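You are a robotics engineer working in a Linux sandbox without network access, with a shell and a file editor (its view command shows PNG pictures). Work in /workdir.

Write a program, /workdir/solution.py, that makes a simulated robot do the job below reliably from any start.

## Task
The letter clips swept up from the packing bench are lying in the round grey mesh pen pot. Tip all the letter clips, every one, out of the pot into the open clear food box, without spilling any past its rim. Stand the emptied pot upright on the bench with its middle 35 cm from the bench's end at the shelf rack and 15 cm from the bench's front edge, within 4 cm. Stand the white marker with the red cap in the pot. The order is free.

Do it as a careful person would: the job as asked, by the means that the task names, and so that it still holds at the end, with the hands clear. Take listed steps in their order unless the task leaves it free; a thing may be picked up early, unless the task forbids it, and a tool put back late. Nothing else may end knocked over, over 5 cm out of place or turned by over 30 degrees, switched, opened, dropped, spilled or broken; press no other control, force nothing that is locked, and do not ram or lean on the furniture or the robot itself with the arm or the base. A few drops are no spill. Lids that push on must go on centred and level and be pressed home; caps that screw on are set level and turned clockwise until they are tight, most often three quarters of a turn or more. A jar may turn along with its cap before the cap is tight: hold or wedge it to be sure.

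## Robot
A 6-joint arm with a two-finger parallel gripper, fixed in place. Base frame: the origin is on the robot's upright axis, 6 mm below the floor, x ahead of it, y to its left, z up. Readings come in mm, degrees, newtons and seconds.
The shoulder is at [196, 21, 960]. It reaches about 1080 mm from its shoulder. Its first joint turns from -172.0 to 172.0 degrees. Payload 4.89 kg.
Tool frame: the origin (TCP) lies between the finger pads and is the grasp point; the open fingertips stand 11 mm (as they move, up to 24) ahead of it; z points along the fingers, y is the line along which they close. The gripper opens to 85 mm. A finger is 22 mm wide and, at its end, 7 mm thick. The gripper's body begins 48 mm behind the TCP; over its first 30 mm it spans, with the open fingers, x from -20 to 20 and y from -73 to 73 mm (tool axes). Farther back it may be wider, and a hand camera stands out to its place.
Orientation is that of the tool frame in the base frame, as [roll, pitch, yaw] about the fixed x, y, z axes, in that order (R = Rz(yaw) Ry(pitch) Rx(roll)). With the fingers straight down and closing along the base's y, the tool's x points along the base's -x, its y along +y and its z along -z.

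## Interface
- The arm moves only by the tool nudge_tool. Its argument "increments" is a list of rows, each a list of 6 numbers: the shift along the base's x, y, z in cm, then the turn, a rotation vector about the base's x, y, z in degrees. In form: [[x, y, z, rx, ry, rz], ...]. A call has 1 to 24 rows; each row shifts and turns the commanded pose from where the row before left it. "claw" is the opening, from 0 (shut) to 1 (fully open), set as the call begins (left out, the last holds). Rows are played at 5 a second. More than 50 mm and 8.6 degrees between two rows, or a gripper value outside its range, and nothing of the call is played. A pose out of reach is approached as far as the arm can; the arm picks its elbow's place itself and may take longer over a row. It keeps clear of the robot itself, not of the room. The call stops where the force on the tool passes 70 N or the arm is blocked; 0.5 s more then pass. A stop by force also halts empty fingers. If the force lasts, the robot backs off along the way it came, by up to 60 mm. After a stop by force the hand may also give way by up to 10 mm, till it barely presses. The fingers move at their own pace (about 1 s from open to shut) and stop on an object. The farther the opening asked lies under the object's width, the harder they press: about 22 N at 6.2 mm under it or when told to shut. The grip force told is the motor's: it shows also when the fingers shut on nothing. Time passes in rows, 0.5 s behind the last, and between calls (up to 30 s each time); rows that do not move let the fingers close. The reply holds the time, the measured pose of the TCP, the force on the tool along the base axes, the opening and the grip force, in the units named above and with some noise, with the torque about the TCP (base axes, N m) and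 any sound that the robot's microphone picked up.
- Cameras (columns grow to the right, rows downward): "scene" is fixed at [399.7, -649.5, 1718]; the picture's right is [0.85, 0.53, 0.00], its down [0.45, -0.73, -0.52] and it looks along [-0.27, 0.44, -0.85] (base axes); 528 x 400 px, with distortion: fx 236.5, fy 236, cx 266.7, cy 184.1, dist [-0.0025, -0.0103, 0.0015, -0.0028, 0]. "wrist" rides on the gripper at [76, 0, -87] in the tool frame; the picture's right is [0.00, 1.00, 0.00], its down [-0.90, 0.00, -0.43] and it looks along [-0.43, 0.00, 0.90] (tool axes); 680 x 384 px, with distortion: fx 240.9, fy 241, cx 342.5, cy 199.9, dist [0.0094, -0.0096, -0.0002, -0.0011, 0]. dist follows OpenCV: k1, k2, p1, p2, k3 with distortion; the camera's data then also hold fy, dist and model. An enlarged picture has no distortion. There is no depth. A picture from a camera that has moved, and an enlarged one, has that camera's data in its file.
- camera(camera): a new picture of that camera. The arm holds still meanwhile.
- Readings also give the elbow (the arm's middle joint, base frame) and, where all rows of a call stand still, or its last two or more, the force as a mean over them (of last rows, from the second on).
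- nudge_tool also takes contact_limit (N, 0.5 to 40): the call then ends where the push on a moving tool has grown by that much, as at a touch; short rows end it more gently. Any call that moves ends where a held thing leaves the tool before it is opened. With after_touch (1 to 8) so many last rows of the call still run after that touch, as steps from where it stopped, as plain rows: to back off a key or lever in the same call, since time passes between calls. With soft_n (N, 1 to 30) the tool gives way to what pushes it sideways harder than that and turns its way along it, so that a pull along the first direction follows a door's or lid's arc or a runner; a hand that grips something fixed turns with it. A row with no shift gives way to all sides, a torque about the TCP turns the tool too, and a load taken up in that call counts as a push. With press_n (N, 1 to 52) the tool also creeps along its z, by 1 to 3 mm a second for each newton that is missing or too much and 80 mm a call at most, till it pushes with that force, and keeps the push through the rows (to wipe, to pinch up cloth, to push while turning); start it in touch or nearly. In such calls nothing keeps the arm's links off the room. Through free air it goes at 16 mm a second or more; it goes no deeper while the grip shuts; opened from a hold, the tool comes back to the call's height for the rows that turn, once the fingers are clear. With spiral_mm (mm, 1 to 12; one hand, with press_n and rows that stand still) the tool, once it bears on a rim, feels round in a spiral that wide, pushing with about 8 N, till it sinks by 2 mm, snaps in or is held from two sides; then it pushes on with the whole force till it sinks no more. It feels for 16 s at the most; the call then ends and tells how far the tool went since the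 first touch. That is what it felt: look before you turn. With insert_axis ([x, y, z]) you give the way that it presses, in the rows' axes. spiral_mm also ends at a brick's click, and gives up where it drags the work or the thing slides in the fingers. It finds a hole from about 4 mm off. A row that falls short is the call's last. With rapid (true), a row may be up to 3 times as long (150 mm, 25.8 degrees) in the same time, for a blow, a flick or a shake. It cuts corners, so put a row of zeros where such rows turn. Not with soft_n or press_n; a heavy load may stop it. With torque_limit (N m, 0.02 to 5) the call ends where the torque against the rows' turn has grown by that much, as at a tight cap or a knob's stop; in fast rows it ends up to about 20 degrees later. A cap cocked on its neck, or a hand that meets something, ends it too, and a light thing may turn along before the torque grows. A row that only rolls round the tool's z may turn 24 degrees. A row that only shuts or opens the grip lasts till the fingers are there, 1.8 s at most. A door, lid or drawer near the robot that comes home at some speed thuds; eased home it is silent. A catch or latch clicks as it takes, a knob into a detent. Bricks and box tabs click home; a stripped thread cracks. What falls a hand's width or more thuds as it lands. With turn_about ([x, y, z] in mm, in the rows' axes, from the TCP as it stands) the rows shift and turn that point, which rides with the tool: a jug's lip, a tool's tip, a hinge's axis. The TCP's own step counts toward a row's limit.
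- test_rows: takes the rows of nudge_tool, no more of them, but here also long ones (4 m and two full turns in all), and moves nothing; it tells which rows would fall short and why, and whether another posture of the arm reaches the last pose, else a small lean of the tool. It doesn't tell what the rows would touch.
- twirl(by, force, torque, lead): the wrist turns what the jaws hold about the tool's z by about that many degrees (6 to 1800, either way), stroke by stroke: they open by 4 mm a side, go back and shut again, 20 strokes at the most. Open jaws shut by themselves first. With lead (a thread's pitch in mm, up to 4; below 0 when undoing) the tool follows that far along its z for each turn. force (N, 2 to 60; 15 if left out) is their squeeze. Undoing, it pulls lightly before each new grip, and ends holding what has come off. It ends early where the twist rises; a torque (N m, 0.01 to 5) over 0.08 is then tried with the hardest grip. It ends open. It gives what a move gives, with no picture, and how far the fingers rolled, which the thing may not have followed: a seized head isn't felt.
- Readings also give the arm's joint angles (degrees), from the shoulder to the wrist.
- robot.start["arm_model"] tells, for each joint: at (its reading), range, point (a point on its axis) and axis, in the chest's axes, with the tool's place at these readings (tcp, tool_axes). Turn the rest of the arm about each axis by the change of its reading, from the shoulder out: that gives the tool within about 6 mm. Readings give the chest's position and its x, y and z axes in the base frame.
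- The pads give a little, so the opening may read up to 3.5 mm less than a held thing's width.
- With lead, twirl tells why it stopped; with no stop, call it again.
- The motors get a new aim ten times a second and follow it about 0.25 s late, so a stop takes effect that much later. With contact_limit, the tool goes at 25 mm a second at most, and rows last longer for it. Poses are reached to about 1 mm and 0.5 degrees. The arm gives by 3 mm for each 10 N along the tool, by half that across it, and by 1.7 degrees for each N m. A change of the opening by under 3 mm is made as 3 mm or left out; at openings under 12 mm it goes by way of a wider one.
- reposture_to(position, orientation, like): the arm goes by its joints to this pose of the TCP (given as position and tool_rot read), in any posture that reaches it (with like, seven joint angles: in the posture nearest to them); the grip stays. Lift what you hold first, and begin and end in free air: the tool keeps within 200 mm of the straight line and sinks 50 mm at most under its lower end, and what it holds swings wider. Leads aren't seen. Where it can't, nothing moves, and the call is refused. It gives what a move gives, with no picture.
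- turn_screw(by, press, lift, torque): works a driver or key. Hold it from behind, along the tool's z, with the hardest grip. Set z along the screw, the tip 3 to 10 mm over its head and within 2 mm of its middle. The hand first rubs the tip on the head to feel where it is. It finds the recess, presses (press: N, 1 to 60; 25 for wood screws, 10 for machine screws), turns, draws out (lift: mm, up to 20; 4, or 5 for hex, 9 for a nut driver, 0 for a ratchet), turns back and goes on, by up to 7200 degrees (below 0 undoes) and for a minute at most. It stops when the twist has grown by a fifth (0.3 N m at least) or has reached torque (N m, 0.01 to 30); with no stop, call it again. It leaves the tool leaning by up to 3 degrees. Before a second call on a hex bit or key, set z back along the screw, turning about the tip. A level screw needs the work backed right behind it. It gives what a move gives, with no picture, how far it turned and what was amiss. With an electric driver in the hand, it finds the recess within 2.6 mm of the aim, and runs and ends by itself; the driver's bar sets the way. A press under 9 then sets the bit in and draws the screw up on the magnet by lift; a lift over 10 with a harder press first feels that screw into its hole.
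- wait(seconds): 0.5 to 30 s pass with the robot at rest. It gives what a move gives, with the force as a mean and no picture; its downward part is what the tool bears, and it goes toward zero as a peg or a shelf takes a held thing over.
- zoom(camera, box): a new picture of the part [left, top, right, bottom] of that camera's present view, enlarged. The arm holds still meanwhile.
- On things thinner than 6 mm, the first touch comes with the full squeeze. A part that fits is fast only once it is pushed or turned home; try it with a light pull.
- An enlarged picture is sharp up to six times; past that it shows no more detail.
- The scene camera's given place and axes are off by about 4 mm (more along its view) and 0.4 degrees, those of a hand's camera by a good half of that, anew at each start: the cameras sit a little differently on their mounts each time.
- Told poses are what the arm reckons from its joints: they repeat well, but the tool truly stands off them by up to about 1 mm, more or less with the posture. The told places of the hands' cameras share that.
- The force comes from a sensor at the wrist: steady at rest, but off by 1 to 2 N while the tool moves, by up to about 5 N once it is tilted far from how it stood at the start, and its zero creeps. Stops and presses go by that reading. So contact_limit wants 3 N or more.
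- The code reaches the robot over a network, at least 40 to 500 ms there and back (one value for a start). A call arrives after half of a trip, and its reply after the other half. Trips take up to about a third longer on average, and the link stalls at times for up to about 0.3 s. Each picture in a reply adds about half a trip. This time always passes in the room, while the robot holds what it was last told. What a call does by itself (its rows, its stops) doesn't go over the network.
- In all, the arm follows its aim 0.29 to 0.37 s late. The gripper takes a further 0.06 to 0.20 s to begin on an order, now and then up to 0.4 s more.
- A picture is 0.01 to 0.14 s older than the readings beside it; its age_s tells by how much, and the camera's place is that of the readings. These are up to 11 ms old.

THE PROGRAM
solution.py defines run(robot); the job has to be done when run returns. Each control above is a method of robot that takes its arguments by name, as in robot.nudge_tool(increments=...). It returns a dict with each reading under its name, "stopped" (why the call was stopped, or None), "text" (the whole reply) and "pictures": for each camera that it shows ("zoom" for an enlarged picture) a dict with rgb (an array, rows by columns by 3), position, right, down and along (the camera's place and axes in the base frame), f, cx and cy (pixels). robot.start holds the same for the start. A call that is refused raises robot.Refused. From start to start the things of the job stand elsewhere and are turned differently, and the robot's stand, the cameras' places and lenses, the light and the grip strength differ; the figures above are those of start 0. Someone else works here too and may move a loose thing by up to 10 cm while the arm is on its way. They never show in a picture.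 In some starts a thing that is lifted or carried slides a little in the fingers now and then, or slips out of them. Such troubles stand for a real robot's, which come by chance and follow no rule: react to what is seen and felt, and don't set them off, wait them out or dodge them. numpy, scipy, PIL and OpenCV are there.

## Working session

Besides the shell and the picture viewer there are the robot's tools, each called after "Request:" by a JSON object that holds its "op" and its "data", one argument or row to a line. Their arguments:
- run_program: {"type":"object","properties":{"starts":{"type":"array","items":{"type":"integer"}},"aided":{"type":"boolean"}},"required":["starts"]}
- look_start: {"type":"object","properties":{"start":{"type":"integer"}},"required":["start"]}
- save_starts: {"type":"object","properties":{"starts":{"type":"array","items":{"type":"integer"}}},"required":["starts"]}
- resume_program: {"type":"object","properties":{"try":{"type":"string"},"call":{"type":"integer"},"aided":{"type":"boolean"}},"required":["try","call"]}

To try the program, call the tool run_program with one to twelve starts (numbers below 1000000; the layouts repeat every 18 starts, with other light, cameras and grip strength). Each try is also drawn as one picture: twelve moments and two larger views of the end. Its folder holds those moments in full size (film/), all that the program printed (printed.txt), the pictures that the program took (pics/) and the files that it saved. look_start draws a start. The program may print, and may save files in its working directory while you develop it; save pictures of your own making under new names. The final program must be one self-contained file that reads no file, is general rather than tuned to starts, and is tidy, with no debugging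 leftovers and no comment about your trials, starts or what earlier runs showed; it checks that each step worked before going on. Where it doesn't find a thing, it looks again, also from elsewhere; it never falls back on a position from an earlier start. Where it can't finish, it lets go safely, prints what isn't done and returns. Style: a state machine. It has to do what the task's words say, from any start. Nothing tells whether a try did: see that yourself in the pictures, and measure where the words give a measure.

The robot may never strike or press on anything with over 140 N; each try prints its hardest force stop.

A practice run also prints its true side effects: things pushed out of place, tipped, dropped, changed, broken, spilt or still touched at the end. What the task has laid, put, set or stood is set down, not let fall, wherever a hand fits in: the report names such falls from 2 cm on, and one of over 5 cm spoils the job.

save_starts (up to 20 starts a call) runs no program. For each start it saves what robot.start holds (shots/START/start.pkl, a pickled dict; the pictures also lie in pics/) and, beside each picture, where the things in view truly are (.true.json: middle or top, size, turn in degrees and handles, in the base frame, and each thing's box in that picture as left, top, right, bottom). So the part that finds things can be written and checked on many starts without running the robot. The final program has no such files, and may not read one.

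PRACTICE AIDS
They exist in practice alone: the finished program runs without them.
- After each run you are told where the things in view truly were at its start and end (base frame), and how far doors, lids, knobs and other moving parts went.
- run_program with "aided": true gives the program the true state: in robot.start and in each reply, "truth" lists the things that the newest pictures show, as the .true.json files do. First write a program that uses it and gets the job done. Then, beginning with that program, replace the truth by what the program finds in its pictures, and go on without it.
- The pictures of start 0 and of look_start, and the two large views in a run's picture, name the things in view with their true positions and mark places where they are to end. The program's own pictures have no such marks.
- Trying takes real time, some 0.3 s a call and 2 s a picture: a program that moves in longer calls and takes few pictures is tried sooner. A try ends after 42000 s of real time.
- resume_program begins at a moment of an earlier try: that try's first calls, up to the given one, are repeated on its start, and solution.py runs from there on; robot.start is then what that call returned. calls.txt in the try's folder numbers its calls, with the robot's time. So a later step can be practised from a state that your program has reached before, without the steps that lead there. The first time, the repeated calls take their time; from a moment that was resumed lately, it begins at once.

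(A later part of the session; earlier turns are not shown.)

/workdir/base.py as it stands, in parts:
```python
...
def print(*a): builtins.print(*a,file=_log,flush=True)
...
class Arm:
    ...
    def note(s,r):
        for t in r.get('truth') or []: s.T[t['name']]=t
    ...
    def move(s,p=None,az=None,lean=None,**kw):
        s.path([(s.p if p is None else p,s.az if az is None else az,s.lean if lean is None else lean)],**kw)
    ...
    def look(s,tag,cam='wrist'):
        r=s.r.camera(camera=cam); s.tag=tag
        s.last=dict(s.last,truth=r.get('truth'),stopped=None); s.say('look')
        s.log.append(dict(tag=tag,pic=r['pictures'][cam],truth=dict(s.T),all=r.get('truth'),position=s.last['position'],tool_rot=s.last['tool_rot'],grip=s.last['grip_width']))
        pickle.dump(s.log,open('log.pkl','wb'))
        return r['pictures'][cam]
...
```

View /workdir/pics/t.png

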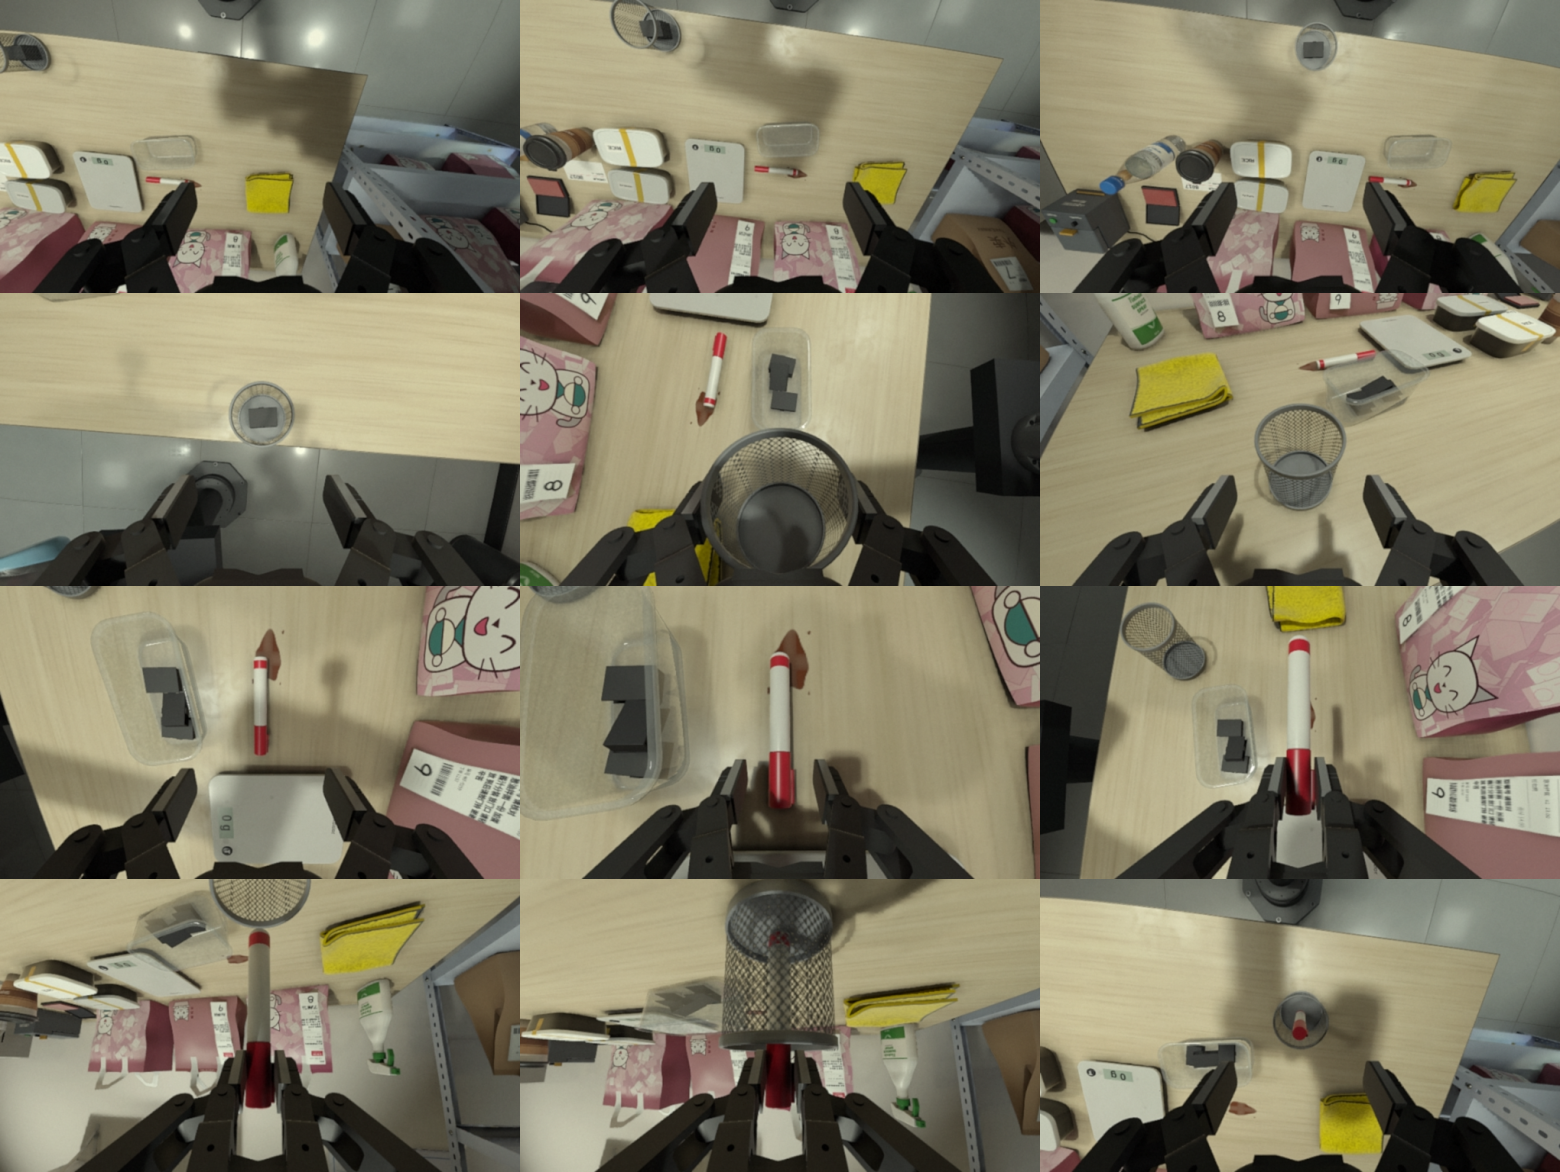

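Request:
{"op": "run_program", "data": {
  "starts": [0,1,2,4,5,6,7,8,9,10,11,12],
  "aided": true
}}

```text
start 0: the program ran to its end; ended at 99 s after 58 calls; force stops 0; side effects: none; picture: runs/006_start0/film.png
truly, at the start (base frame, mm): pen pot middle [529.0, -483.0, 964.0], turned 94.0 degrees; food box middle [630.0, -1.0, 945.0], turned -27.0 degrees; letter clip middle [527.0, -483.0, 925.0], turned 94.0 degrees; letter clip middle [527.0, -483.0, 938.0], turned 94.0 degrees; letter clip middle [527.0, -483.0, 950.0], turned 94.0 degrees; packing bench top [845.0, -325.0, 915.0], turned -93.0 degrees; marker pen middle [828.0, -43.0, 924.0], turned -3.0 degrees
truly, at the end (base frame, mm): pen pot middle [616.0, 137.0, 964.0], turned 82.0 degrees; food box middle [629.0, -1.0, 945.0], turned -26.0 degrees; letter clip middle [663.0, -13.0, 926.0], turned -85.0 degrees; letter clip middle [611.0, -11.0, 941.0], turned -139.0 degrees; letter clip middle [588.0, 19.0, 925.0], turned -121.0 degrees; packing bench top [845.0, -325.0, 915.0], turned -93.0 degrees; marker pen middle [619.0, 136.0, 979.0], turned 70.0 degrees; marker cap middle [620.0, 137.0, 1031.0], turned 70.0 degrees; clip tail middle [584.0, 21.0, 930.0], turned to -0.0 degrees (shut 0.0, open 22.0); clip tail middle [615.0, -15.0, 945.0], turned to -0.0 degrees (shut 0.0, open 22.0); clip tail middle [667.0, -12.0, 921.0], turned to -0.0 degrees (shut 0.0, open 22.0); cleaning cloth middle [852.0, 275.0, 927.0], its own corners [[777.0, 346.0, 918.0], [773.0, 332.0, 924.0], [765.0, 334.0, 930.0], [786.0, 346.0, 936.0]], 28% lying open; top drawer middle [702.0, 122.0, 785.0], slid to 0.0 (shut 0.0, open 475.0)
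truly, parts that move: clip tail turns from 0 (shut) to 22 (open) degrees: -0 at the start, -0 to -0 on the way, -0 at the end; kitchen scale tare button slides from 0 (shut) to 2 (open) mm: -0 at the start, -0 to -0 on the way, -0 at the end; top drawer slides from 0 (shut) to 475 (open) mm: 0 at the start, 0 to 0 on the way, 0 at the end; clip tail turns from 0 (shut) to 22 (open) degrees: -0 at the start, -0 to -0 on the way, -0 at the end; clip tail turns from 0 (shut) to 22 (open) degrees: -0 at the start, -0 to -0 on the way, -0 at the end; clip tail turns from 0 (shut) to 22 (open) degrees: -0 at the start, -0 to -0 on the way, -0 at the end; clip tail turns from 0 (shut) to 22 (open) degrees: -0 at the start, -0 to -0 on the way, -0 at the end; second drawer slides from 0 (shut) to 475 (open) mm: 0 at the start, 0 to 0 on the way, 0 at the end

start 1: the program ran to its end; ended at 106 s after 58 calls; force stops 0; side effects: none; picture: runs/006_start1/film.png
truly, at the start (base frame, mm): pen pot middle [694.0, -364.0, 964.0], turned 90.0 degrees; food box middle [699.0, -177.0, 945.0], turned -64.0 degrees; letter clip middle [692.0, -364.0, 950.0], turned 90.0 degrees; packing bench top [906.0, -334.0, 915.0], turned -92.0 degrees; marker pen middle [884.0, -53.0, 924.0], turned -2.0 degrees
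truly, at the end (base frame, mm): pen pot middle [662.0, 125.0, 964.0], turned 59.0 degrees; food box middle [700.0, -177.0, 945.0], turned -64.0 degrees; letter clip middle [681.0, -176.0, 936.0], turned 0.0 degrees; letter clip middle [699.0, -136.0, 942.0], turned -164.0 degrees; letter clip middle [685.0, -126.0, 942.0], turned -164.0 degrees; packing bench top [906.0, -334.0, 915.0], turned -92.0 degrees; marker pen middle [664.0, 123.0, 979.0], turned 68.0 degrees; marker cap middle [664.0, 125.0, 1031.0], turned 68.0 degrees; clip tail middle [686.0, -129.0, 947.0], turned to -0.0 degrees (shut 0.0, open 22.0); clip tail middle [700.0, -139.0, 947.0], turned to -0.0 degrees (shut 0.0, open 22.0); cleaning cloth middle [902.0, 266.0, 927.0], its own corners [[825.0, 336.0, 918.0], [821.0, 321.0, 924.0], [814.0, 323.0, 930.0], [834.0, 336.0, 936.0]], 28% lying open; clip tail middle [686.0, -180.0, 938.0], turned to -0.0 degrees (shut 0.0, open 22.0); top drawer middle [754.0, 110.0, 785.0], slid to 0.0 (shut 0.0, open 475.0)
truly, parts that move: clip tail turns from 0 (shut) to 22 (open) degrees: -0 at the start, -0 to -0 on the way, -0 at the end; kitchen scale tare button slides from 0 (shut) to 2 (open) mm: -0 at the start, -0 to -0 on the way, -0 at the end; clip tail turns from 0 (shut) to 22 (open) degrees: -0 at the start, -0 to -0 on the way, -0 at the end; clip tail turns from 0 (shut) to 22 (open) degrees: -0 at the start, -0 to -0 on the way, -0 at the end; clip tail turns from 0 (shut) to 22 (open) degrees: -0 at the start, -0 to -0 on the way, -0 at the end; clip tail turns from 0 (shut) to 22 (open) degrees: -0 at the start, -0 to -0 on the way, -0 at the end; clip tail turns from 0 (shut) to 22 (open) degrees: -0 at the start, -0 to -0 on the way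, -0 at the end; clip tail turns from 0 (shut) to 22 (open) degrees: -0 at the start, -0 to -0 on the way, -0 at the end

start 2: the program ran to its end; ended at 101 s after 58 calls; force stops 0; side effects: none; picture: runs/006_start2/film.png
truly, at the start (base frame, mm): pen pot middle [666.0, -471.0, 963.0], turned 95.0 degrees; food box middle [654.0, -95.0, 944.0], turned -14.0 degrees; letter clip middle [664.0, -472.0, 924.0], turned 95.0 degrees; letter clip middle [664.0, -472.0, 936.0], turned 95.0 degrees; letter clip middle [664.0, -472.0, 949.0], turned 95.0 degrees; packing bench top [874.0, -355.0, 914.0], turned -91.0 degrees; marker pen middle [849.0, -74.0, 923.0], turned -1.0 degrees
truly, at the end (base frame, mm): pen pot middle [639.0, 91.0, 963.0], turned 77.0 degrees; food box middle [653.0, -95.0, 944.0], turned -14.0 degrees; letter clip middle [651.0, -88.0, 938.0], turned -94.0 degrees; letter clip middle [626.0, -106.0, 933.0], turned -113.0 degrees; letter clip middle [612.0, -84.0, 924.0], turned -61.0 degrees; packing bench top [874.0, -355.0, 914.0], turned -91.0 degrees; marker pen middle [642.0, 90.0, 977.0], turned 72.0 degrees; marker cap middle [642.0, 91.0, 1029.0], turned 72.0 degrees; clip tail middle [653.0, -91.0, 933.0], turned to -0.0 degrees (shut 0.0, open 22.0); clip tail middle [609.0, -86.0, 929.0], turned to -0.0 degrees (shut 0.0, open 22.0); clip tail middle [623.0, -106.0, 939.0], turned to -0.0 degrees (shut 0.0, open 22.0); cleaning cloth middle [865.0, 245.0, 926.0], its own corners [[788.0, 314.0, 917.0], [784.0, 299.0, 923.0], [777.0, 301.0, 928.0], [797.0, 314.0, 934.0]], 28% lying open; top drawer middle [719.0, 88.0, 784.0], slid to 0.0 (shut 0.0, open 475.0)
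truly, parts that move: clip tail turns from 0 (shut) to 22 (open) degrees: -0 at the start, -0 to -0 on the way, -0 at the end; kitchen scale tare button slides from 0 (shut) to 2 (open) mm: -0 at the start, -0 to -0 on the way, -0 at the end; top drawer slides from 0 (shut) to 475 (open) mm: 0 at the start, 0 to 0 on the way, 0 at the end; second drawer slides from 0 (shut) to 475 (open) mm: 0 at the start, 0 to 0 on the way, 0 at the end; clip tail turns from 0 (shut) to 22 (open) degrees: -0 at the start, -0 to -0 on the way, -0 at the end; clip tail turns from 0 (shut) to 22 (open) degrees: -0 at the start, -0 to -0 on the way, -0 at the end; clip tail turns from 0 (shut) to 22 (open) degrees: -0 at the start, -0 to -0 on the way, -0 at the end

start 4: the program ran to its end; ended at 100 s after 58 calls; force stops 0; side effects: none; picture: runs/006_start4/film.png
truly, at the start (base frame, mm): pen pot middle [586.0, -431.0, 965.0], turned -43.0 degrees; food box middle [669.0, -205.0, 946.0], turned -5.0 degrees; letter clip middle [587.0, -430.0, 925.0], turned -43.0 degrees; letter clip middle [587.0, -430.0, 938.0], turned -43.0 degrees; letter clip middle [587.0, -430.0, 951.0], turned -43.0 degrees; packing bench top [869.0, -413.0, 916.0], turned -95.0 degrees; marker pen middle [862.0, -131.0, 925.0], turned -5.0 degrees
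truly, at the end (base frame, mm): pen pot middle [659.0, 53.0, 965.0], turned -75.0 degrees; food box middle [668.0, -205.0, 946.0], turned -5.0 degrees; letter clip middle [693.0, -215.0, 925.0], turned 65.0 degrees; letter clip middle [652.0, -202.0, 942.0], turned 162.0 degrees; letter clip middle [616.0, -204.0, 941.0], turned 96.0 degrees; packing bench top [869.0, -413.0, 916.0], turned -95.0 degrees; marker pen middle [661.0, 50.0, 979.0], turned 70.0 degrees; marker cap middle [662.0, 52.0, 1031.0], turned 70.0 degrees; clip tail middle [654.0, -197.0, 938.0], turned to -0.0 degrees (shut 0.0, open 22.0); clip tail middle [622.0, -204.0, 941.0], turned to -0.0 degrees (shut 0.0, open 22.0); clip tail middle [697.0, -217.0, 931.0], turned to -0.0 degrees (shut 0.0, open 22.0); cleaning cloth middle [897.0, 187.0, 928.0], its own corners [[824.0, 260.0, 919.0], [820.0, 246.0, 924.0], [812.0, 248.0, 930.0], [833.0, 260.0, 936.0]], 28% lying open; top drawer middle [742.0, 39.0, 786.0], slid to 0.0 (shut 0.0, open 475.0)
truly, parts that move: clip tail turns from 0 (shut) to 22 (open) degrees: -0 at the start, -0 to -0 on the way, -0 at the end; kitchen scale tare button slides from 0 (shut) to 2 (open) mm: -0 at the start, -0 to -0 on the way, -0 at the end; clip tail turns from 0 (shut) to 22 (open) degrees: -0 at the start, -0 to -0 on the way, -0 at the end; clip tail turns from 0 (shut) to 22 (open) degrees: -0 at the start, -0 to -0 on the way, -0 at the end; clip tail turns from 0 (shut) to 22 (open) degrees: -0 at the start, -0 to -0 on the way, -0 at the end; clip tail turns from 0 (shut) to 22 (open) degrees: -0 at the start, -0 to -0 on the way, -0 at the end; clip tail turns from 0 (shut) to 22 (open) degrees: -0 at the start, -0 to -0 on the way, -0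 at the end; clip tail turns from 0 (shut) to 22 (open) degrees: -0 at the start, -0 to -0 on the way, -0 at the end

start 5: the program ran to its end; ended at 109 s after 56 calls; force stops 0; side effects: none; picture: runs/006_start5/film.png
truly, at the start (base frame, mm): pen pot middle [550.0, -119.0, 961.0], turned 108.0 degrees; food box middle [731.0, -28.0, 942.0], turned 3.0 degrees; letter clip middle [548.0, -120.0, 947.0], turned 108.0 degrees; packing bench top [898.0, -314.0, 912.0], turned -91.0 degrees; marker pen middle [874.0, -33.0, 921.0], turned -1.0 degrees
truly, at the end (base frame, mm): pen pot middle [642.0, 141.0, 961.0], turned 53.0 degrees; food box middle [730.0, -28.0, 942.0], turned 3.0 degrees; letter clip middle [729.0, -35.0, 937.0], turned -106.0 degrees; letter clip middle [699.0, -43.0, 930.0], turned -76.0 degrees; letter clip middle [688.0, -12.0, 938.0], turned -99.0 degrees; packing bench top [898.0, -314.0, 912.0], turned -91.0 degrees; marker pen middle [646.0, 139.0, 976.0], turned 68.0 degrees; marker cap middle [646.0, 140.0, 1028.0], turned 68.0 degrees; clip tail middle [691.0, -12.0, 944.0], turned to -0.0 degrees (shut 0.0, open 22.0); clip tail middle [731.0, -35.0, 944.0], turned to -0.0 degrees (shut 0.0, open 22.0); clip tail middle [702.0, -39.0, 926.0], turned to -0.0 degrees (shut 0.0, open 22.0); cleaning cloth middle [890.0, 286.0, 924.0], its own corners [[812.0, 355.0, 915.0], [809.0, 341.0, 921.0], [801.0, 342.0, 927.0], [821.0, 355.0, 933.0]], 28% lying open; top drawer middle [743.0, 129.0, 782.0], slid to 0.0 (shut 0.0, open 475.0)
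truly, parts that move: clip tail turns from 0 (shut) to 22 (open) degrees: -0 at the start, -0 to -0 on the way, -0 at the end; kitchen scale tare button slides from 0 (shut) to 2 (open) mm: -0 at the start, -0 to -0 on the way, -0 at the end; top drawer slides from 0 (shut) to 475 (open) mm: 0 at the start, 0 to 0 on the way, 0 at the end; second drawer slides from 0 (shut) to 475 (open) mm: 0 at the start, 0 to 0 on the way, 0 at the end; clip tail turns from 0 (shut) to 22 (open) degrees: -0 at the start, -0 to -0 on the way, -0 at the end; clip tail turns from 0 (shut) to 22 (open) degrees: -0 at the start, -0 to -0 on the way, -0 at the end; clip tail turns from 0 (shut) to 22 (open) degrees: -0 at the start, -0 to -0 on the way, -0 at the end

start 6: the program ran to its end; ended at 98 s after 58 calls; force stops 0; side effects: none; picture: runs/006_start6/film.png
truly, at the start (base frame, mm): pen pot middle [554.0, -349.0, 965.0], turned 143.0 degrees; food box middle [696.0, -159.0, 946.0], turned 99.0 degrees; letter clip middle [553.0, -351.0, 926.0], turned 143.0 degrees; letter clip middle [553.0, -351.0, 939.0], turned 143.0 degrees; letter clip middle [553.0, -351.0, 952.0], turned 143.0 degrees; packing bench top [923.0, -386.0, 916.0], turned -93.0 degrees; marker pen middle [907.0, -104.0, 925.0], turned -3.0 degrees
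truly, at the end (base frame, mm): pen pot middle [687.0, 77.0, 965.0], turned 112.0 degrees; food box middle [696.0, -159.0, 946.0], turned 99.0 degrees; letter clip middle [695.0, -138.0, 926.0], turned -62.0 degrees; letter clip middle [695.0, -197.0, 940.0], turned -60.0 degrees; letter clip middle [706.0, -176.0, 927.0], turned -49.0 degrees; packing bench top [923.0, -386.0, 916.0], turned -93.0 degrees; marker pen middle [690.0, 76.0, 980.0], turned 70.0 degrees; marker cap middle [690.0, 77.0, 1032.0], turned 70.0 degrees; clip tail middle [691.0, -140.0, 931.0], turned to -0.0 degrees (shut 0.0, open 22.0); clip tail middle [709.0, -173.0, 922.0], turned to -0.0 degrees (shut 0.0, open 22.0); clip tail middle [699.0, -195.0, 935.0], turned to -0.0 degrees (shut 0.0, open 22.0); cleaning cloth middle [934.0, 214.0, 929.0], its own corners [[859.0, 286.0, 919.0], [855.0, 272.0, 925.0], [847.0, 274.0, 931.0], [868.0, 286.0, 937.0]], 28% lying open; top drawer middle [783.0, 62.0, 786.0], slid to 0.0 (shut 0.0, open 475.0)
truly, parts that move: clip tail turns from 0 (shut) to 22 (open) degrees: -0 at the start, -0 to -0 on the way, -0 at the end; clip tail turns from 0 (shut) to 22 (open) degrees: -0 at the start, -0 to -0 on the way, -0 at the end; clip tail turns from 0 (shut) to 22 (open) degrees: -0 at the start, -0 to -0 on the way, -0 at the end; kitchen scale tare button slides from 0 (shut) to 2 (open) mm: -0 at the start, -0 to -0 on the way, -0 at the end; top drawer slides from 0 (shut) to 475 (open) mm: 0 at the start, 0 to 0 on the way, 0 at the end; second drawer slides from 0 (shut) to 475 (open) mm: 0 at the start, 0 to 0 on the way, 0 at the end; clip tail turns from 0 (shut) to 22 (open) degrees: -0 at the start, -0 to -0 on the way, -0 at the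 end; clip tail turns from 0 (shut) to 22 (open) degrees: -0 at the start, -0 to -0 on the way, -0 at the end

start 7: the program ran to its end; ended at 103 s after 58 calls; force stops 0; side effects: none; picture: runs/006_start7/film.png
truly, at the start (base frame, mm): pen pot middle [614.0, -382.0, 950.0], turned 93.0 degrees; food box middle [707.0, -5.0, 931.0], turned 64.0 degrees; letter clip middle [612.0, -382.0, 911.0], turned 93.0 degrees; letter clip middle [612.0, -382.0, 924.0], turned 93.0 degrees; letter clip middle [612.0, -382.0, 937.0], turned 93.0 degrees; packing bench top [868.0, -299.0, 901.0], turned -89.0 degrees; marker pen middle [833.0, -19.0, 910.0], turned 1.0 degrees; clip tail middle [616.0, -381.0, 942.0], turned to -0.0 degrees (shut 0.0, open 22.0)
truly, at the end (base frame, mm): pen pot middle [600.0, 146.0, 950.0], turned 68.0 degrees; food box middle [707.0, -6.0, 931.0], turned 63.0 degrees; letter clip middle [717.0, 17.0, 912.0], turned -24.0 degrees; letter clip middle [705.0, -29.0, 924.0], turned -25.0 degrees; letter clip middle [686.0, -45.0, 911.0], turned -24.0 degrees; packing bench top [868.0, -299.0, 901.0], turned -89.0 degrees; marker pen middle [602.0, 145.0, 965.0], turned 68.0 degrees; marker cap middle [603.0, 146.0, 1017.0], turned 68.0 degrees; clip tail middle [703.0, -33.0, 929.0], turned to -0.0 degrees (shut 0.0, open 22.0); clip tail middle [684.0, -49.0, 916.0], turned to -0.0 degrees (shut 0.0, open 22.0); cleaning cloth middle [837.0, 300.0, 914.0], its own corners [[757.0, 366.0, 904.0], [754.0, 352.0, 910.0], [746.0, 353.0, 916.0], [766.0, 367.0, 922.0]], 28% lying open; top drawer middle [697.0, 138.0, 771.0], slid to 0.0 (shut 0.0, open 475.0)
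truly, parts that move: clip tail turns from 0 (shut) to 22 (open) degrees: -0 at the start, -0 to -0 on the way, -0 at the end; kitchen scale tare button slides from 0 (shut) to 2 (open) mm: -0 at the start, -0 to -0 on the way, -0 at the end; top drawer slides from 0 (shut) to 475 (open) mm: 0 at the start, 0 to 0 on the way, 0 at the end; second drawer slides from 0 (shut) to 475 (open) mm: 0 at the start, 0 to 0 on the way, 0 at the end; clip tail turns from 0 (shut) to 22 (open) degrees: -0 at the start, -0 to -0 on the way, -0 at the end; clip tail turns from 0 (shut) to 22 (open) degrees: -0 at the start, -0 to -0 on the way, -0 at the end; clip tail turns from 0 (shut) to 22 (open) degrees: -0 at the start, -0 to -0 on the way, -0 at the end

start 8: the program ran to its end; ended at 105 s after 57 calls; force stops 0; side effects: none; picture: runs/006_start8/film.png
truly, at the start (base frame, mm): pen pot middle [625.0, -158.0, 954.0], turned -110.0 degrees; food box middle [605.0, 56.0, 935.0], turned 170.0 degrees; letter clip middle [626.0, -158.0, 915.0], turned -110.0 degrees; packing bench top [859.0, -270.0, 905.0], turned -91.0 degrees; marker pen middle [833.0, 10.0, 914.0], turned -1.0 degrees
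truly, at the end (base frame, mm): pen pot middle [609.0, 184.0, 954.0], turned -153.0 degrees; food box middle [603.0, 56.0, 935.0], turned 170.0 degrees; letter clip middle [632.0, 43.0, 916.0], turned 41.0 degrees; letter clip middle [585.0, 85.0, 931.0], turned 171.0 degrees; letter clip middle [563.0, 63.0, 915.0], turned 69.0 degrees; packing bench top [859.0, -270.0, 905.0], turned -91.0 degrees; marker pen middle [612.0, 182.0, 969.0], turned 71.0 degrees; marker cap middle [613.0, 183.0, 1021.0], turned 71.0 degrees; clip tail middle [586.0, 91.0, 927.0], turned to -0.0 degrees (shut 0.0, open 22.0); clip tail middle [566.0, 62.0, 920.0], turned to -0.0 degrees (shut 0.0, open 22.0); clip tail middle [629.0, 46.0, 911.0], turned to -0.0 degrees (shut 0.0, open 22.0); cleaning cloth middle [846.0, 329.0, 918.0], its own corners [[768.0, 398.0, 908.0], [765.0, 384.0, 914.0], [757.0, 385.0, 920.0], [777.0, 398.0, 926.0]], 28% lying open; top drawer middle [701.0, 171.0, 775.0], slid to 0.0 (shut 0.0, open 475.0)
truly, parts that move: clip tail turns from 0 (shut) to 22 (open) degrees: -0 at the start, -0 to -0 on the way, -0 at the end; clip tail turns from 0 (shut) to 22 (open) degrees: -0 at the start, -0 to -0 on the way, -0 at the end; clip tail turns from 0 (shut) to 22 (open) degrees: -0 at the start, -0 to -0 on the way, -0 at the end; kitchen scale tare button slides from 0 (shut) to 2 (open) mm: -0 at the start, -0 to -0 on the way, -0 at the end; clip tail turns from 0 (shut) to 22 (open) degrees: -0 at the start, -0 to -0 on the way, -0 at the end; top drawer slides from 0 (shut) to 475 (open) mm: 0 at the start, 0 to 0 on the way, 0 at the end; clip tail turns from 0 (shut) to 22 (open) degrees: -0 at the start, -0 to -0 on the way, -0 at the end; clip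 tail turns from 0 (shut) to 22 (open) degrees: -0 at the start, -0 to -0 on the way, -0 at the end

start 9: the program ran to its end; ended at 99 s after 58 calls; force stops 0; side effects: none; picture: runs/006_start9/film.png
truly, at the start (base frame, mm): pen pot middle [613.0, -249.0, 955.0], turned 12.0 degrees; food box middle [625.0, -81.0, 936.0], turned 140.0 degrees; letter clip middle [613.0, -247.0, 916.0], turned 12.0 degrees; letter clip middle [613.0, -247.0, 928.0], turned 12.0 degrees; letter clip middle [613.0, -247.0, 941.0], turned 12.0 degrees; packing bench top [900.0, -194.0, 906.0], turned -83.0 degrees; marker pen middle [836.0, 81.0, 915.0], turned 7.0 degrees
truly, at the end (base frame, mm): pen pot middle [589.0, 221.0, 955.0], turned -18.0 degrees; food box middle [624.0, -80.0, 936.0], turned 140.0 degrees; letter clip middle [595.0, -48.0, 930.0], turned -59.0 degrees; letter clip middle [630.0, -95.0, 917.0], turned -97.0 degrees; letter clip middle [595.0, -64.0, 917.0], turned -32.0 degrees; packing bench top [900.0, -194.0, 906.0], turned -83.0 degrees; marker pen middle [593.0, 220.0, 969.0], turned 71.0 degrees; marker cap middle [593.0, 221.0, 1021.0], turned 71.0 degrees; clip tail middle [599.0, -46.0, 924.0], turned to -0.0 degrees (shut 0.0, open 22.0); cleaning cloth middle [807.0, 399.0, 918.0], its own corners [[721.0, 456.0, 909.0], [719.0, 442.0, 915.0], [711.0, 442.0, 920.0], [729.0, 458.0, 926.0]], 28% lying open; top drawer middle [684.0, 223.0, 776.0], slid to 0.0 (shut 0.0, open 475.0); clip tail middle [634.0, -96.0, 912.0], turned to -0.0 degrees (shut 0.0, open 22.0)
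truly, parts that move: clip tail turns from 0 (shut) to 22 (open) degrees: -0 at the start, -0 to -0 on the way, -0 at the end; kitchen scale tare button slides from 0 (shut) to 2 (open) mm: -0 at the start, -0 to -0 on the way, -0 at the end; top drawer slides from 0 (shut) to 475 (open) mm: 0 at the start, 0 to 0 on the way, 0 at the end; clip tail turns from 0 (shut) to 22 (open) degrees: -0 at the start, -0 to -0 on the way, -0 at the end; clip tail turns from 0 (shut) to 22 (open) degrees: -0 at the start, -0 to -0 on the way, -0 at the end; clip tail turns from 0 (shut) to 22 (open) degrees: -0 at the start, -0 to -0 on the way, -0 at the end; second drawer slides from 0 (shut) to 475 (open) mm: 0 at the start, 0 to 0 on the way, 0 at the end

start 10: the program ran to its end; ended at 101 s after 58 calls; force stops 0; side effects: pen pot tipped; picture: runs/006_start10/film.png
truly, at the start (base frame, mm): pen pot middle [539.0, -391.0, 950.0], turned -145.0 degrees; food box middle [584.0, -209.0, 931.0], turned -39.0 degrees; letter clip middle [541.0, -392.0, 936.0], turned -145.0 degrees; packing bench top [917.0, -338.0, 901.0], turned -92.0 degrees; marker pen middle [896.0, -57.0, 910.0], turned -2.0 degrees; clip tail middle [538.0, -389.0, 942.0], turned to -0.0 degrees (shut 0.0, open 22.0)
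truly, at the end (base frame, mm): pen pot middle [555.0, -410.0, 32.0], turned -24.0 degrees; food box middle [584.0, -209.0, 931.0], turned -40.0 degrees; letter clip middle [581.0, -224.0, 912.0], turned 45.0 degrees; letter clip middle [537.0, -191.0, 927.0], turned 113.0 degrees; marker pen middle [557.0, -411.0, 960.0], turned 71.0 degrees; marker cap middle [557.0, -410.0, 1012.0], turned 71.0 degrees; clip tail middle [542.0, -189.0, 923.0], turned to -0.0 degrees (shut 0.0, open 22.0); clip tail middle [562.0, -184.0, 916.0], turned to -0.0 degrees (shut 0.0, open 22.0); taped box of rice middle [838.0, -465.0, 926.0], turned -89.0 degrees; lid middle [834.0, -615.0, 1017.0], turned -92.0 degrees; kitchen scale tare button middle [832.0, -300.0, 920.0], slid to -0.0 (shut 0.0, open 2.0); takeaway cup middle [833.0, -615.0, 957.0], turned -92.0 degrees; lid middle [829.0, -725.0, 1111.0], turned -92.0 degrees
truly, parts that move: clip tail turns from 0 (shut) to 22 (open) degrees: -0 at the start, -0 to -0 on the way, -0 at the end; clip tail turns from 0 (shut) to 22 (open) degrees: -0 at the start, -0 to -0 on the way, -0 at the end; clip tail turns from 0 (shut) to 22 (open) degrees: -0 at the start, -0 to -0 on the way, -0 at the end; clip tail turns from 0 (shut) to 22 (open) degrees: -0 at the start, -0 to -0 on the way, -0 at the end; kitchen scale tare button slides from 0 (shut) to 2 (open) mm: -0 at the start, -0 to -0 on the way, -0 at the end; clip tail turns from 0 (shut) to 22 (open) degrees: -0 at the start, -0 to -0 on the way, -0 at the end; clip tail turns from 0 (shut) to 22 (open) degrees: -0 at the start, -0 to -0 on the way, -0 at the end; clip tail turns from 0 (shut) to 22 (open) degrees: -0 at the start, -0 to -0 on the way, -0 at the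 end

start 11: the program ran to its end; ended at 96 s after 58 calls; force stops 0; side effects: none; picture: runs/006_start11/film.png
truly, at the start (base frame, mm): pen pot middle [538.0, -358.0, 953.0], turned -163.0 degrees; food box middle [743.0, -3.0, 934.0], turned -75.0 degrees; letter clip middle [538.0, -360.0, 914.0], turned -163.0 degrees; letter clip middle [538.0, -360.0, 927.0], turned -163.0 degrees; letter clip middle [538.0, -360.0, 939.0], turned -163.0 degrees; packing bench top [874.0, -294.0, 904.0], turned -91.0 degrees; marker pen middle [847.0, -13.0, 913.0], turned -1.0 degrees; clip tail middle [537.0, -356.0, 945.0], turned to -0.0 degrees (shut 0.0, open 22.0); clip tail middle [537.0, -356.0, 932.0], turned to -0.0 degrees (shut 0.0, open 22.0); clip tail middle [537.0, -356.0, 919.0], turned to -0.0 degrees (shut 0.0, open 22.0)
truly, at the end (base frame, mm): pen pot middle [623.0, 160.0, 953.0], turned 175.0 degrees; food box middle [744.0, -4.0, 934.0], turned -74.0 degrees; letter clip middle [748.0, 6.0, 915.0], turned 170.0 degrees; letter clip middle [762.0, -41.0, 933.0], turned 153.0 degrees; letter clip middle [750.0, -59.0, 925.0], turned 83.0 degrees; packing bench top [874.0, -294.0, 904.0], turned -91.0 degrees; marker pen middle [626.0, 158.0, 968.0], turned 69.0 degrees; marker cap middle [627.0, 159.0, 1020.0], turned 69.0 degrees; clip tail middle [747.0, 2.0, 910.0], turned to -0.0 degrees (shut 0.0, open 22.0); clip tail middle [754.0, -55.0, 926.0], turned to -0.0 degrees (shut 0.0, open 22.0); cleaning cloth middle [859.0, 305.0, 916.0], its own corners [[781.0, 374.0, 907.0], [778.0, 360.0, 913.0], [770.0, 361.0, 919.0], [790.0, 374.0, 925.0]], 28% lying open; top drawer middle [715.0, 147.0, 774.0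], slid to 0.0 (shut 0.0, open 475.0)
truly, parts that move: clip tail turns from 0 (shut) to 22 (open) degrees: -0 at the start, -0 to -0 on the way, -0 at the end; clip tail turns from 0 (shut) to 22 (open) degrees: -0 at the start, -0 to -0 on the way, -0 at the end; clip tail turns from 0 (shut) to 22 (open) degrees: -0 at the start, -0 to -0 on the way, -0 at the end; clip tail turns from 0 (shut) to 22 (open) degrees: -0 at the start, -0 to -0 on the way, -0 at the end; kitchen scale tare button slides from 0 (shut) to 2 (open) mm: -0 at the start, -0 to -0 on the way, -0 at the end; top drawer slides from 0 (shut) to 475 (open) mm: 0 at the start, 0 to 0 on the way, 0 at the end; second drawer slides from 0 (shut) to 475 (open) mm: 0 at the start, 0 to 0 on the way, 0 at the end; clip tail turns from 0 (shut) to 22 (open) degrees: -0 at the start, -0 to -0 on the way, -0 at the end

start 12: the program ran to its end; ended at 105 s after 58 calls; force stops 0; side effects: none; picture: runs/006_start12/film.png
truly, at the start (base frame, mm): pen pot middle [663.0, -373.0, 953.0], turned 89.0 degrees; food box middle [578.0, 19.0, 934.0], turned -177.0 degrees; letter clip middle [662.0, -373.0, 939.0], turned 89.0 degrees; packing bench top [901.0, -323.0, 904.0], turned -93.0 degrees; marker pen middle [886.0, -41.0, 913.0], turned -3.0 degrees
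truly, at the end (base frame, mm): pen pot middle [665.0, 139.0, 953.0], turned 60.0 degrees; food box middle [577.0, 20.0, 934.0], turned -177.0 degrees; letter clip middle [611.0, 12.0, 915.0], turned -114.0 degrees; letter clip middle [554.0, 31.0, 922.0], turned -63.0 degrees; letter clip middle [532.0, 12.0, 914.0], turned -146.0 degrees; packing bench top [901.0, -323.0, 904.0], turned -93.0 degrees; marker pen middle [668.0, 139.0, 967.0], turned 68.0 degrees; marker cap middle [669.0, 140.0, 1019.0], turned 68.0 degrees; clip tail middle [552.0, 30.0, 928.0], turned to -0.0 degrees (shut 0.0, open 22.0); clip tail middle [615.0, 11.0, 910.0], turned to -0.0 degrees (shut 0.0, open 22.0); clip tail middle [530.0, 16.0, 919.0], turned to -0.0 degrees (shut 0.0, open 22.0); cleaning cloth middle [913.0, 277.0, 916.0], its own corners [[838.0, 349.0, 907.0], [834.0, 335.0, 913.0], [827.0, 336.0, 918.0], [847.0, 349.0, 925.0]], 28% lying open; top drawer middle [761.0, 125.0, 774.0], slid to 0.0 (shut 0.0, open 475.0)
truly, parts that move: clip tail turns from 0 (shut) to 22 (open) degrees: -0 at the start, -0 to -0 on the way, -0 at the end; kitchen scale tare button slides from 0 (shut) to 2 (open) mm: -0 at the start, -0 to -0 on the way, -0 at the end; top drawer slides from 0 (shut) to 475 (open) mm: 0 at the start, 0 to 0 on the way, 0 at the end; second drawer slides from 0 (shut) to 475 (open) mm: 0 at the start, 0 to 0 on the way, 0 at the end; clip tail turns from 0 (shut) to 22 (open) degrees: -0 at the start, -0 to -0 on the way, -0 at the end; clip tail turns from 0 (shut) to 22 (open) degrees: -0 at the start, -0 to -0 on the way, -0 at the end; clip tail turns from 0 (shut) to 22 (open) degrees: -0 at the start, -0 to -0 on the way, -0 at the end
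```

```bash
cd /workdir; sed -e 's/stopped in row \([0-9]*\): the force[^{]*{[^}]*}/TOUCH\1/' runs/006_start10/log.txt | cut -c1-330 | sed -n 9,34p; grep -l MOVED runs/006*/log.txt; grep -h -o "MOVED.*" runs/006_start{0,1,2,4,5,6,7,8,9,11,12}/log.txt; grep -c "out of reach" runs/006*/log.txt | tr '\n' ' '
```

```text
pottop look 16.8 [ 480. -391. 1123.] F [0.5, -0.7, 0.9] w 85.2 0.0   
pottop  18.8 [ 474. -390. 1017.] F [0.6, -1.4, 1.0] w 85.2 0.1   
pregrasp look 18.8 [ 474. -390. 1017.] F [0.6, -1.4, 1.0] w 85.2 0.1   
pregrasp  22.7 [ 539. -391.  980.] F [0.1, -0.8, 0.9] w 85.2 0.1   
pregrasp claw 24.8 [ 539. -391.  980.] F [0.0, -1.3, 1.2] w 79.2 35.1    inhand [-25.4  -0.   16.1] tilt 0
gripped look 24.8 [ 539. -391.  980.] F [0.0, -1.3, 1.2] w 79.2 35.1    inhand [-25.4  -0.   16.1] tilt 0
gripped  26.1 [ 539. -391. 1000.] F [0.6, -1.3, -1.2] w 79.2 34.7    inhand [-25.4  -0.1  15.7] tilt 0
gripped  27.2 [ 540. -391. 1070.] F [0.7, -1.6, -1.2] w 79.2 34.5    inhand [-25.3  -0.   16. ] tilt 0
lifted look 27.2 [ 540. -391. 1070.] F [0.7, -1.6, -1.2] w 79.2 34.5    inhand [-25.3  -0.   16. ] tilt 0
lifted  29.7 [ 539. -390. 1070.] F [-0.2, -0.4, -1.7] w 79.2 34.6    inhand [-25.8   0.1  15.3] tilt 55
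lifted  34.6 [ 660. -269. 1107.] F [0.0, 0.0, -1.5] w 79.2 34.8    inhand [-26.   -0.1  15.3] tilt 62
boxfar look 34.6 [ 660. -269. 1107.] F [0.0, 0.0, -1.5] w 79.2 34.8    inhand [-26.   -0.1  15.3] tilt 62
boxfar  35.8 [ 637. -252. 1045.] F [0.3, -0.2, -1.6] w 79.2 34.9    inhand [-26.7  -0.3  15.7] tilt 65
boxnear look 35.8 [ 637. -252. 1045.] F [0.3, -0.2, -1.6] w 79.2 34.9    inhand [-26.1   0.5  15.6] tilt 65
boxnear  37.7 [ 626. -244. 1014.] F [0.8, -0.8, -1.3] w 79.2 35.4    inhand [-26.3  -0.   15.7] tilt 90
boxnear  42.4 [ 603. -225. 1009.] F [1.4, -1.0, -2.4] w 79.2 34.8    inhand [-26.4  -0.6  16.1] tilt 127
poured look 42.4 [ 603. -225. 1009.] F [1.4, -1.0, -2.4] w 79.2 34.8    inhand [-26.4  -0.6  16.1] tilt 128
poured  46.2 [ 659. -268. 1108.] F [-0.1, -0.4, -1.9] w 79.2 34.9    inhand [-25.9  -0.3  15.4] tilt 62
boxafter look 46.2 [ 659. -268. 1108.] F [-0.1, -0.4, -1.9] w 79.2 34.9    inhand [-25.9  -0.3  15.4] tilt 62
boxafter  52.0 [ 671.   65. 1092.] F [0.1, -0.3, -1.2] w 79.2 35.2    inhand [-26.3  -0.1  15.8] tilt 56
boxafter  53.5 [ 673.  121. 1089.] F [0.5, -0.1, -1.2] w 79.2 34.9    inhand [-25.7  -0.1  15.5] tilt 55
boxafter  55.8 [ 673.  121. 1089.] F [1.0, -1.1, -0.4] w 59.2 0.0 stopped in row 8: the held thing left the tool; the commanded pose is now the measured one {'heard': 'thud', 'stopped in row 8': 'the held thing left the tool; the commanded pose is now the measured one'}  inhand [-1007.    132.6   260.2] tilt 19
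abovegoal look 55.8 [ 673.  121. 1089.] F [1.0, -1.1, -0.4] w 59.2 0.0  {'heard': 'thud', 'stopped in row 8': 'the held thing left the tool; the commanded pose is now the measured one'}  inhand [-992.8  156.4  286.3] tilt 17
abovegoal  57.2 [673. 121. 992.] F [1.3, -0.8, -0.1] w 59.2 0.1  {'heard': 'thud'}  inhand [-811.6  528.5  517.7] tilt 90
abovegoal  59.6 [672. 121. 970.] F [1.3, -1.0, 0.0] w 59.2 0.2    inhand [-751.2  535.2  569.9] tilt 90
abovegoal claw 61.7 [672. 121. 970.] F [1.4, -0.7, -0.1] w 85.2 0.0    inhand [-751.2  535.2  569.9] tilt 90
runs/006_start0/log.txt:0 runs/006_start1/log.txt:0 runs/006_start10/log.txt:0 runs/006_start11/log.txt:0 runs/006_start12/log.txt:0 runs/006_start2/log.txt:0 runs/006_start4/log.txt:0 runs/006_start5/log.txt:0 runs/006_start6/log.txt:0 runs/006_start7/log.txt:0 runs/006_start8/log.txt:0 runs/006_start9/log.txt:0 
```

```bash
cd /workdir; ls runs/006_start10/film; sed -n 26,34p runs/006_start10/calls.txt; python3 - <<'E'
import re,glob,numpy as np
for f in sorted(glob.glob('runs/006_*/log.txt')):
    P=[];M=[]
    for l in open(f):
        m=re.search(r'w ([\d.]+) ([\d.]+) .*inhand \[(.*?)\] tilt (\d+)',l)
        if m:
            v=[float(x) for x in m.group(3).split()]
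            (P if v[0]<0 else M).append(v+[float(m.group(1)),float(m.group(2))])
    P=np.array(P)[:-1];M=np.array(M)[1:-1]
    print(f[9:16],'pot',np.ptp(P,axis=0).round(1),P[0,3:],'marker',np.ptp(M,axis=0).round(1),M[0,3:], re.findall(r'touch \[.* (\S+) *\]',open(f).read()), re.findall(r"heard': '(.*?)'",open(f).read()))
E
cat base.py > solution.py; cat >> solution.py <<'E'
def run(robot):
    a=Arm(robot); a.held='pen pot'
    R=Rot.from_euler('xyz',robot.start['tool_rot'],degrees=True); x=R.apply([1,0,0]); a.az=np.degrees(np.arctan2(x[1],x[0]))%360; a.lean=5
    a.look('r')
    for l in range(12,62,7):
        a.move(lean=l); print(a.T['pen pot'])
        if a.last['stopped']: break
    for k in range(12):
        a.note(robot.test_rows(increments=[[0]*6])); print(a.T['pen pot'])
    robot.zoom(camera='wrist',box=[100,350,130,380])
E
```

```text
00_0s.png
01_7s.png
02_23s.png
03_30s.png
04_36s.png
05_52s.png
06_57s.png
07_71s.png
08_79s.png
09_85s.png
10_98s.png
11_101s.png
26 46.2 s nudge_tool
27 46.3 s camera
28 52.0 s nudge_tool
29 53.5 s nudge_tool
30 55.8 s nudge_tool
31 55.8 s camera
32 57.2 s nudge_tool
33 59.6 s nudge_tool
34 61.7 s nudge_tool
start0/ pot [2.8 1.  4.5 1.2 1. ] [78.5 21.6] marker [1.  0.6 0.8 0.  0.8] [20.9 22.2] ['-1.2', '-0.4'] []
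start1/ pot [2.3 2.  1.7 0.  0.8] [79.  32.8] marker [1.4 0.8 0.7 0.  1. ] [20.9 33.5] ['-2.4', '-0.4'] []
start10 pot [981.7 535.8 554.6  20.   35.4] [79.2 35.1] marker [0.8 1.1 0.5 0.  0.7] [20.8 34.6] ['-1.8', '-3.9'] ['thud', 'thud', 'thud']
start11 pot [0.9 1.7 1.3 0.  0.7] [77.2 28.4] marker [1.1 0.8 0.5 0.  0.7] [20.8 28.8] ['-1.5', '-0.1'] []
start12 pot [0.9 1.3 0.8 0.  1. ] [79.2 32.7] marker [1.  1.3 0.9 0.  0.2] [20.8 32.7] ['-1.4', '-0.4'] []
start2/ pot [ 5.4  0.9 11.8  2.3  1.3] [79.5 31.8] marker [1.1 0.9 1.1 0.  0.8] [20.8 32.3] ['-2.3', '-0.6'] []
start4/ pot [2.2 1.5 6.6 0.3 1.1] [77.5 28. ] marker [1.2 0.6 1.2 0.  1.2] [20.8 27.5] ['-1.8', '0.5'] []
start5/ pot [3.  1.1 3.5 2.1 1.2] [79.6 29.7] marker [1.4 0.5 0.8 0.  0.6] [20.7 29.7] ['-1.1', '0.4'] []
start6/ pot [1.7 1.6 1.9 0.  0.8] [78.8 37.8] marker [1.4 1.  1.5 0.  0.8] [20.8 38. ] ['-2.', '-1.6'] []
start7/ pot [1.4 0.9 1.3 0.  1.2] [79.7 34.9] marker [0.9 0.7 0.5 0.  0.9] [20.9 35. ] ['-1.', '-1.1'] []
start8/ pot [2.6 2.  3.5 1.2 0.8] [78.4 21.9] marker [1.8 1.6 1.4 0.  1.5] [20.8 22.5] ['0.2', '0.3'] []
start9/ pot [2.1 1.  2.1 0.  1. ] [79.4 25.4] marker [0.7 0.7 0.6 0.  0.7] [20.6 25.4] ['-1.9', '-0.8'] []
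```

Request:
{"op": "resume_program", "data": {
  "try": "006_start10",
  "call": 29,
  "aided": true
}}

```text
start 10: the program ran to its end; ended at 58 s after 18 calls; force stops 0; side effects: pen pot tipped; picture: runs/007_start10/film.png
truly, at the start (base frame, mm): pen pot middle [539.0, -391.0, 950.0], turned -145.0 degrees; food box middle [584.0, -209.0, 931.0], turned -39.0 degrees; letter clip middle [541.0, -392.0, 936.0], turned -145.0 degrees; packing bench top [917.0, -338.0, 901.0], turned -92.0 degrees; marker pen middle [896.0, -57.0, 910.0], turned -2.0 degrees; clip tail middle [538.0, -389.0, 942.0], turned to -0.0 degrees (shut 0.0, open 22.0)
truly, at the end (base frame, mm): food box middle [584.0, -209.0, 931.0], turned -40.0 degrees; letter clip middle [581.0, -224.0, 912.0], turned 45.0 degrees; letter clip middle [560.0, -180.0, 911.0], turned 29.0 degrees; letter clip middle [537.0, -191.0, 927.0], turned 113.0 degrees; packing bench top [917.0, -338.0, 901.0], turned -92.0 degrees; marker pen middle [896.0, -57.0, 910.0], turned -2.0 degrees; top drawer middle [768.0, 107.0, 771.0], slid to 0.0 (shut 0.0, open 475.0); cleaning cloth middle [916.0, 262.0, 913.0], its own corners [[840.0, 332.0, 904.0], [836.0, 318.0, 910.0], [829.0, 320.0, 915.0], [849.0, 332.0, 922.0]], 28% lying open; marker cap middle [896.0, -109.0, 910.0], turned -2.0 degrees; clip tail middle [562.0, -184.0, 916.0], turned to -0.0 degrees (shut 0.0, open 22.0); clip tail middle [542.0, -189.0, 923.0], turned to -0.0 degrees (shut 0.0, open 22.0); clip tail middle [578.0, -221.0, 907.0], turned to -0.0 degrees (shut 0.0, open 22.0)
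truly, parts that move: clip tail turns from 0 (shut) to 22 (open) degrees: -0 at the start, -0 to -0 on the way, -0 at the end; kitchen scale tare button slides from 0 (shut) to 2 (open) mm: -0 at the start, -0 to -0 on the way, -0 at the end; top drawer slides from 0 (shut) to 475 (open) mm: 0 at the start, 0 to 0 on the way, 0 at the end; clip tail turns from 0 (shut) to 22 (open) degrees: -0 at the start, -0 to -0 on the way, -0 at the end; clip tail turns from 0 (shut) to 22 (open) degrees: -0 at the start, -0 to -0 on the way, -0 at the end; clip tail turns from 0 (shut) to 22 (open) degrees: -0 at the start, -0 to -0 on the way, -0 at the end
```

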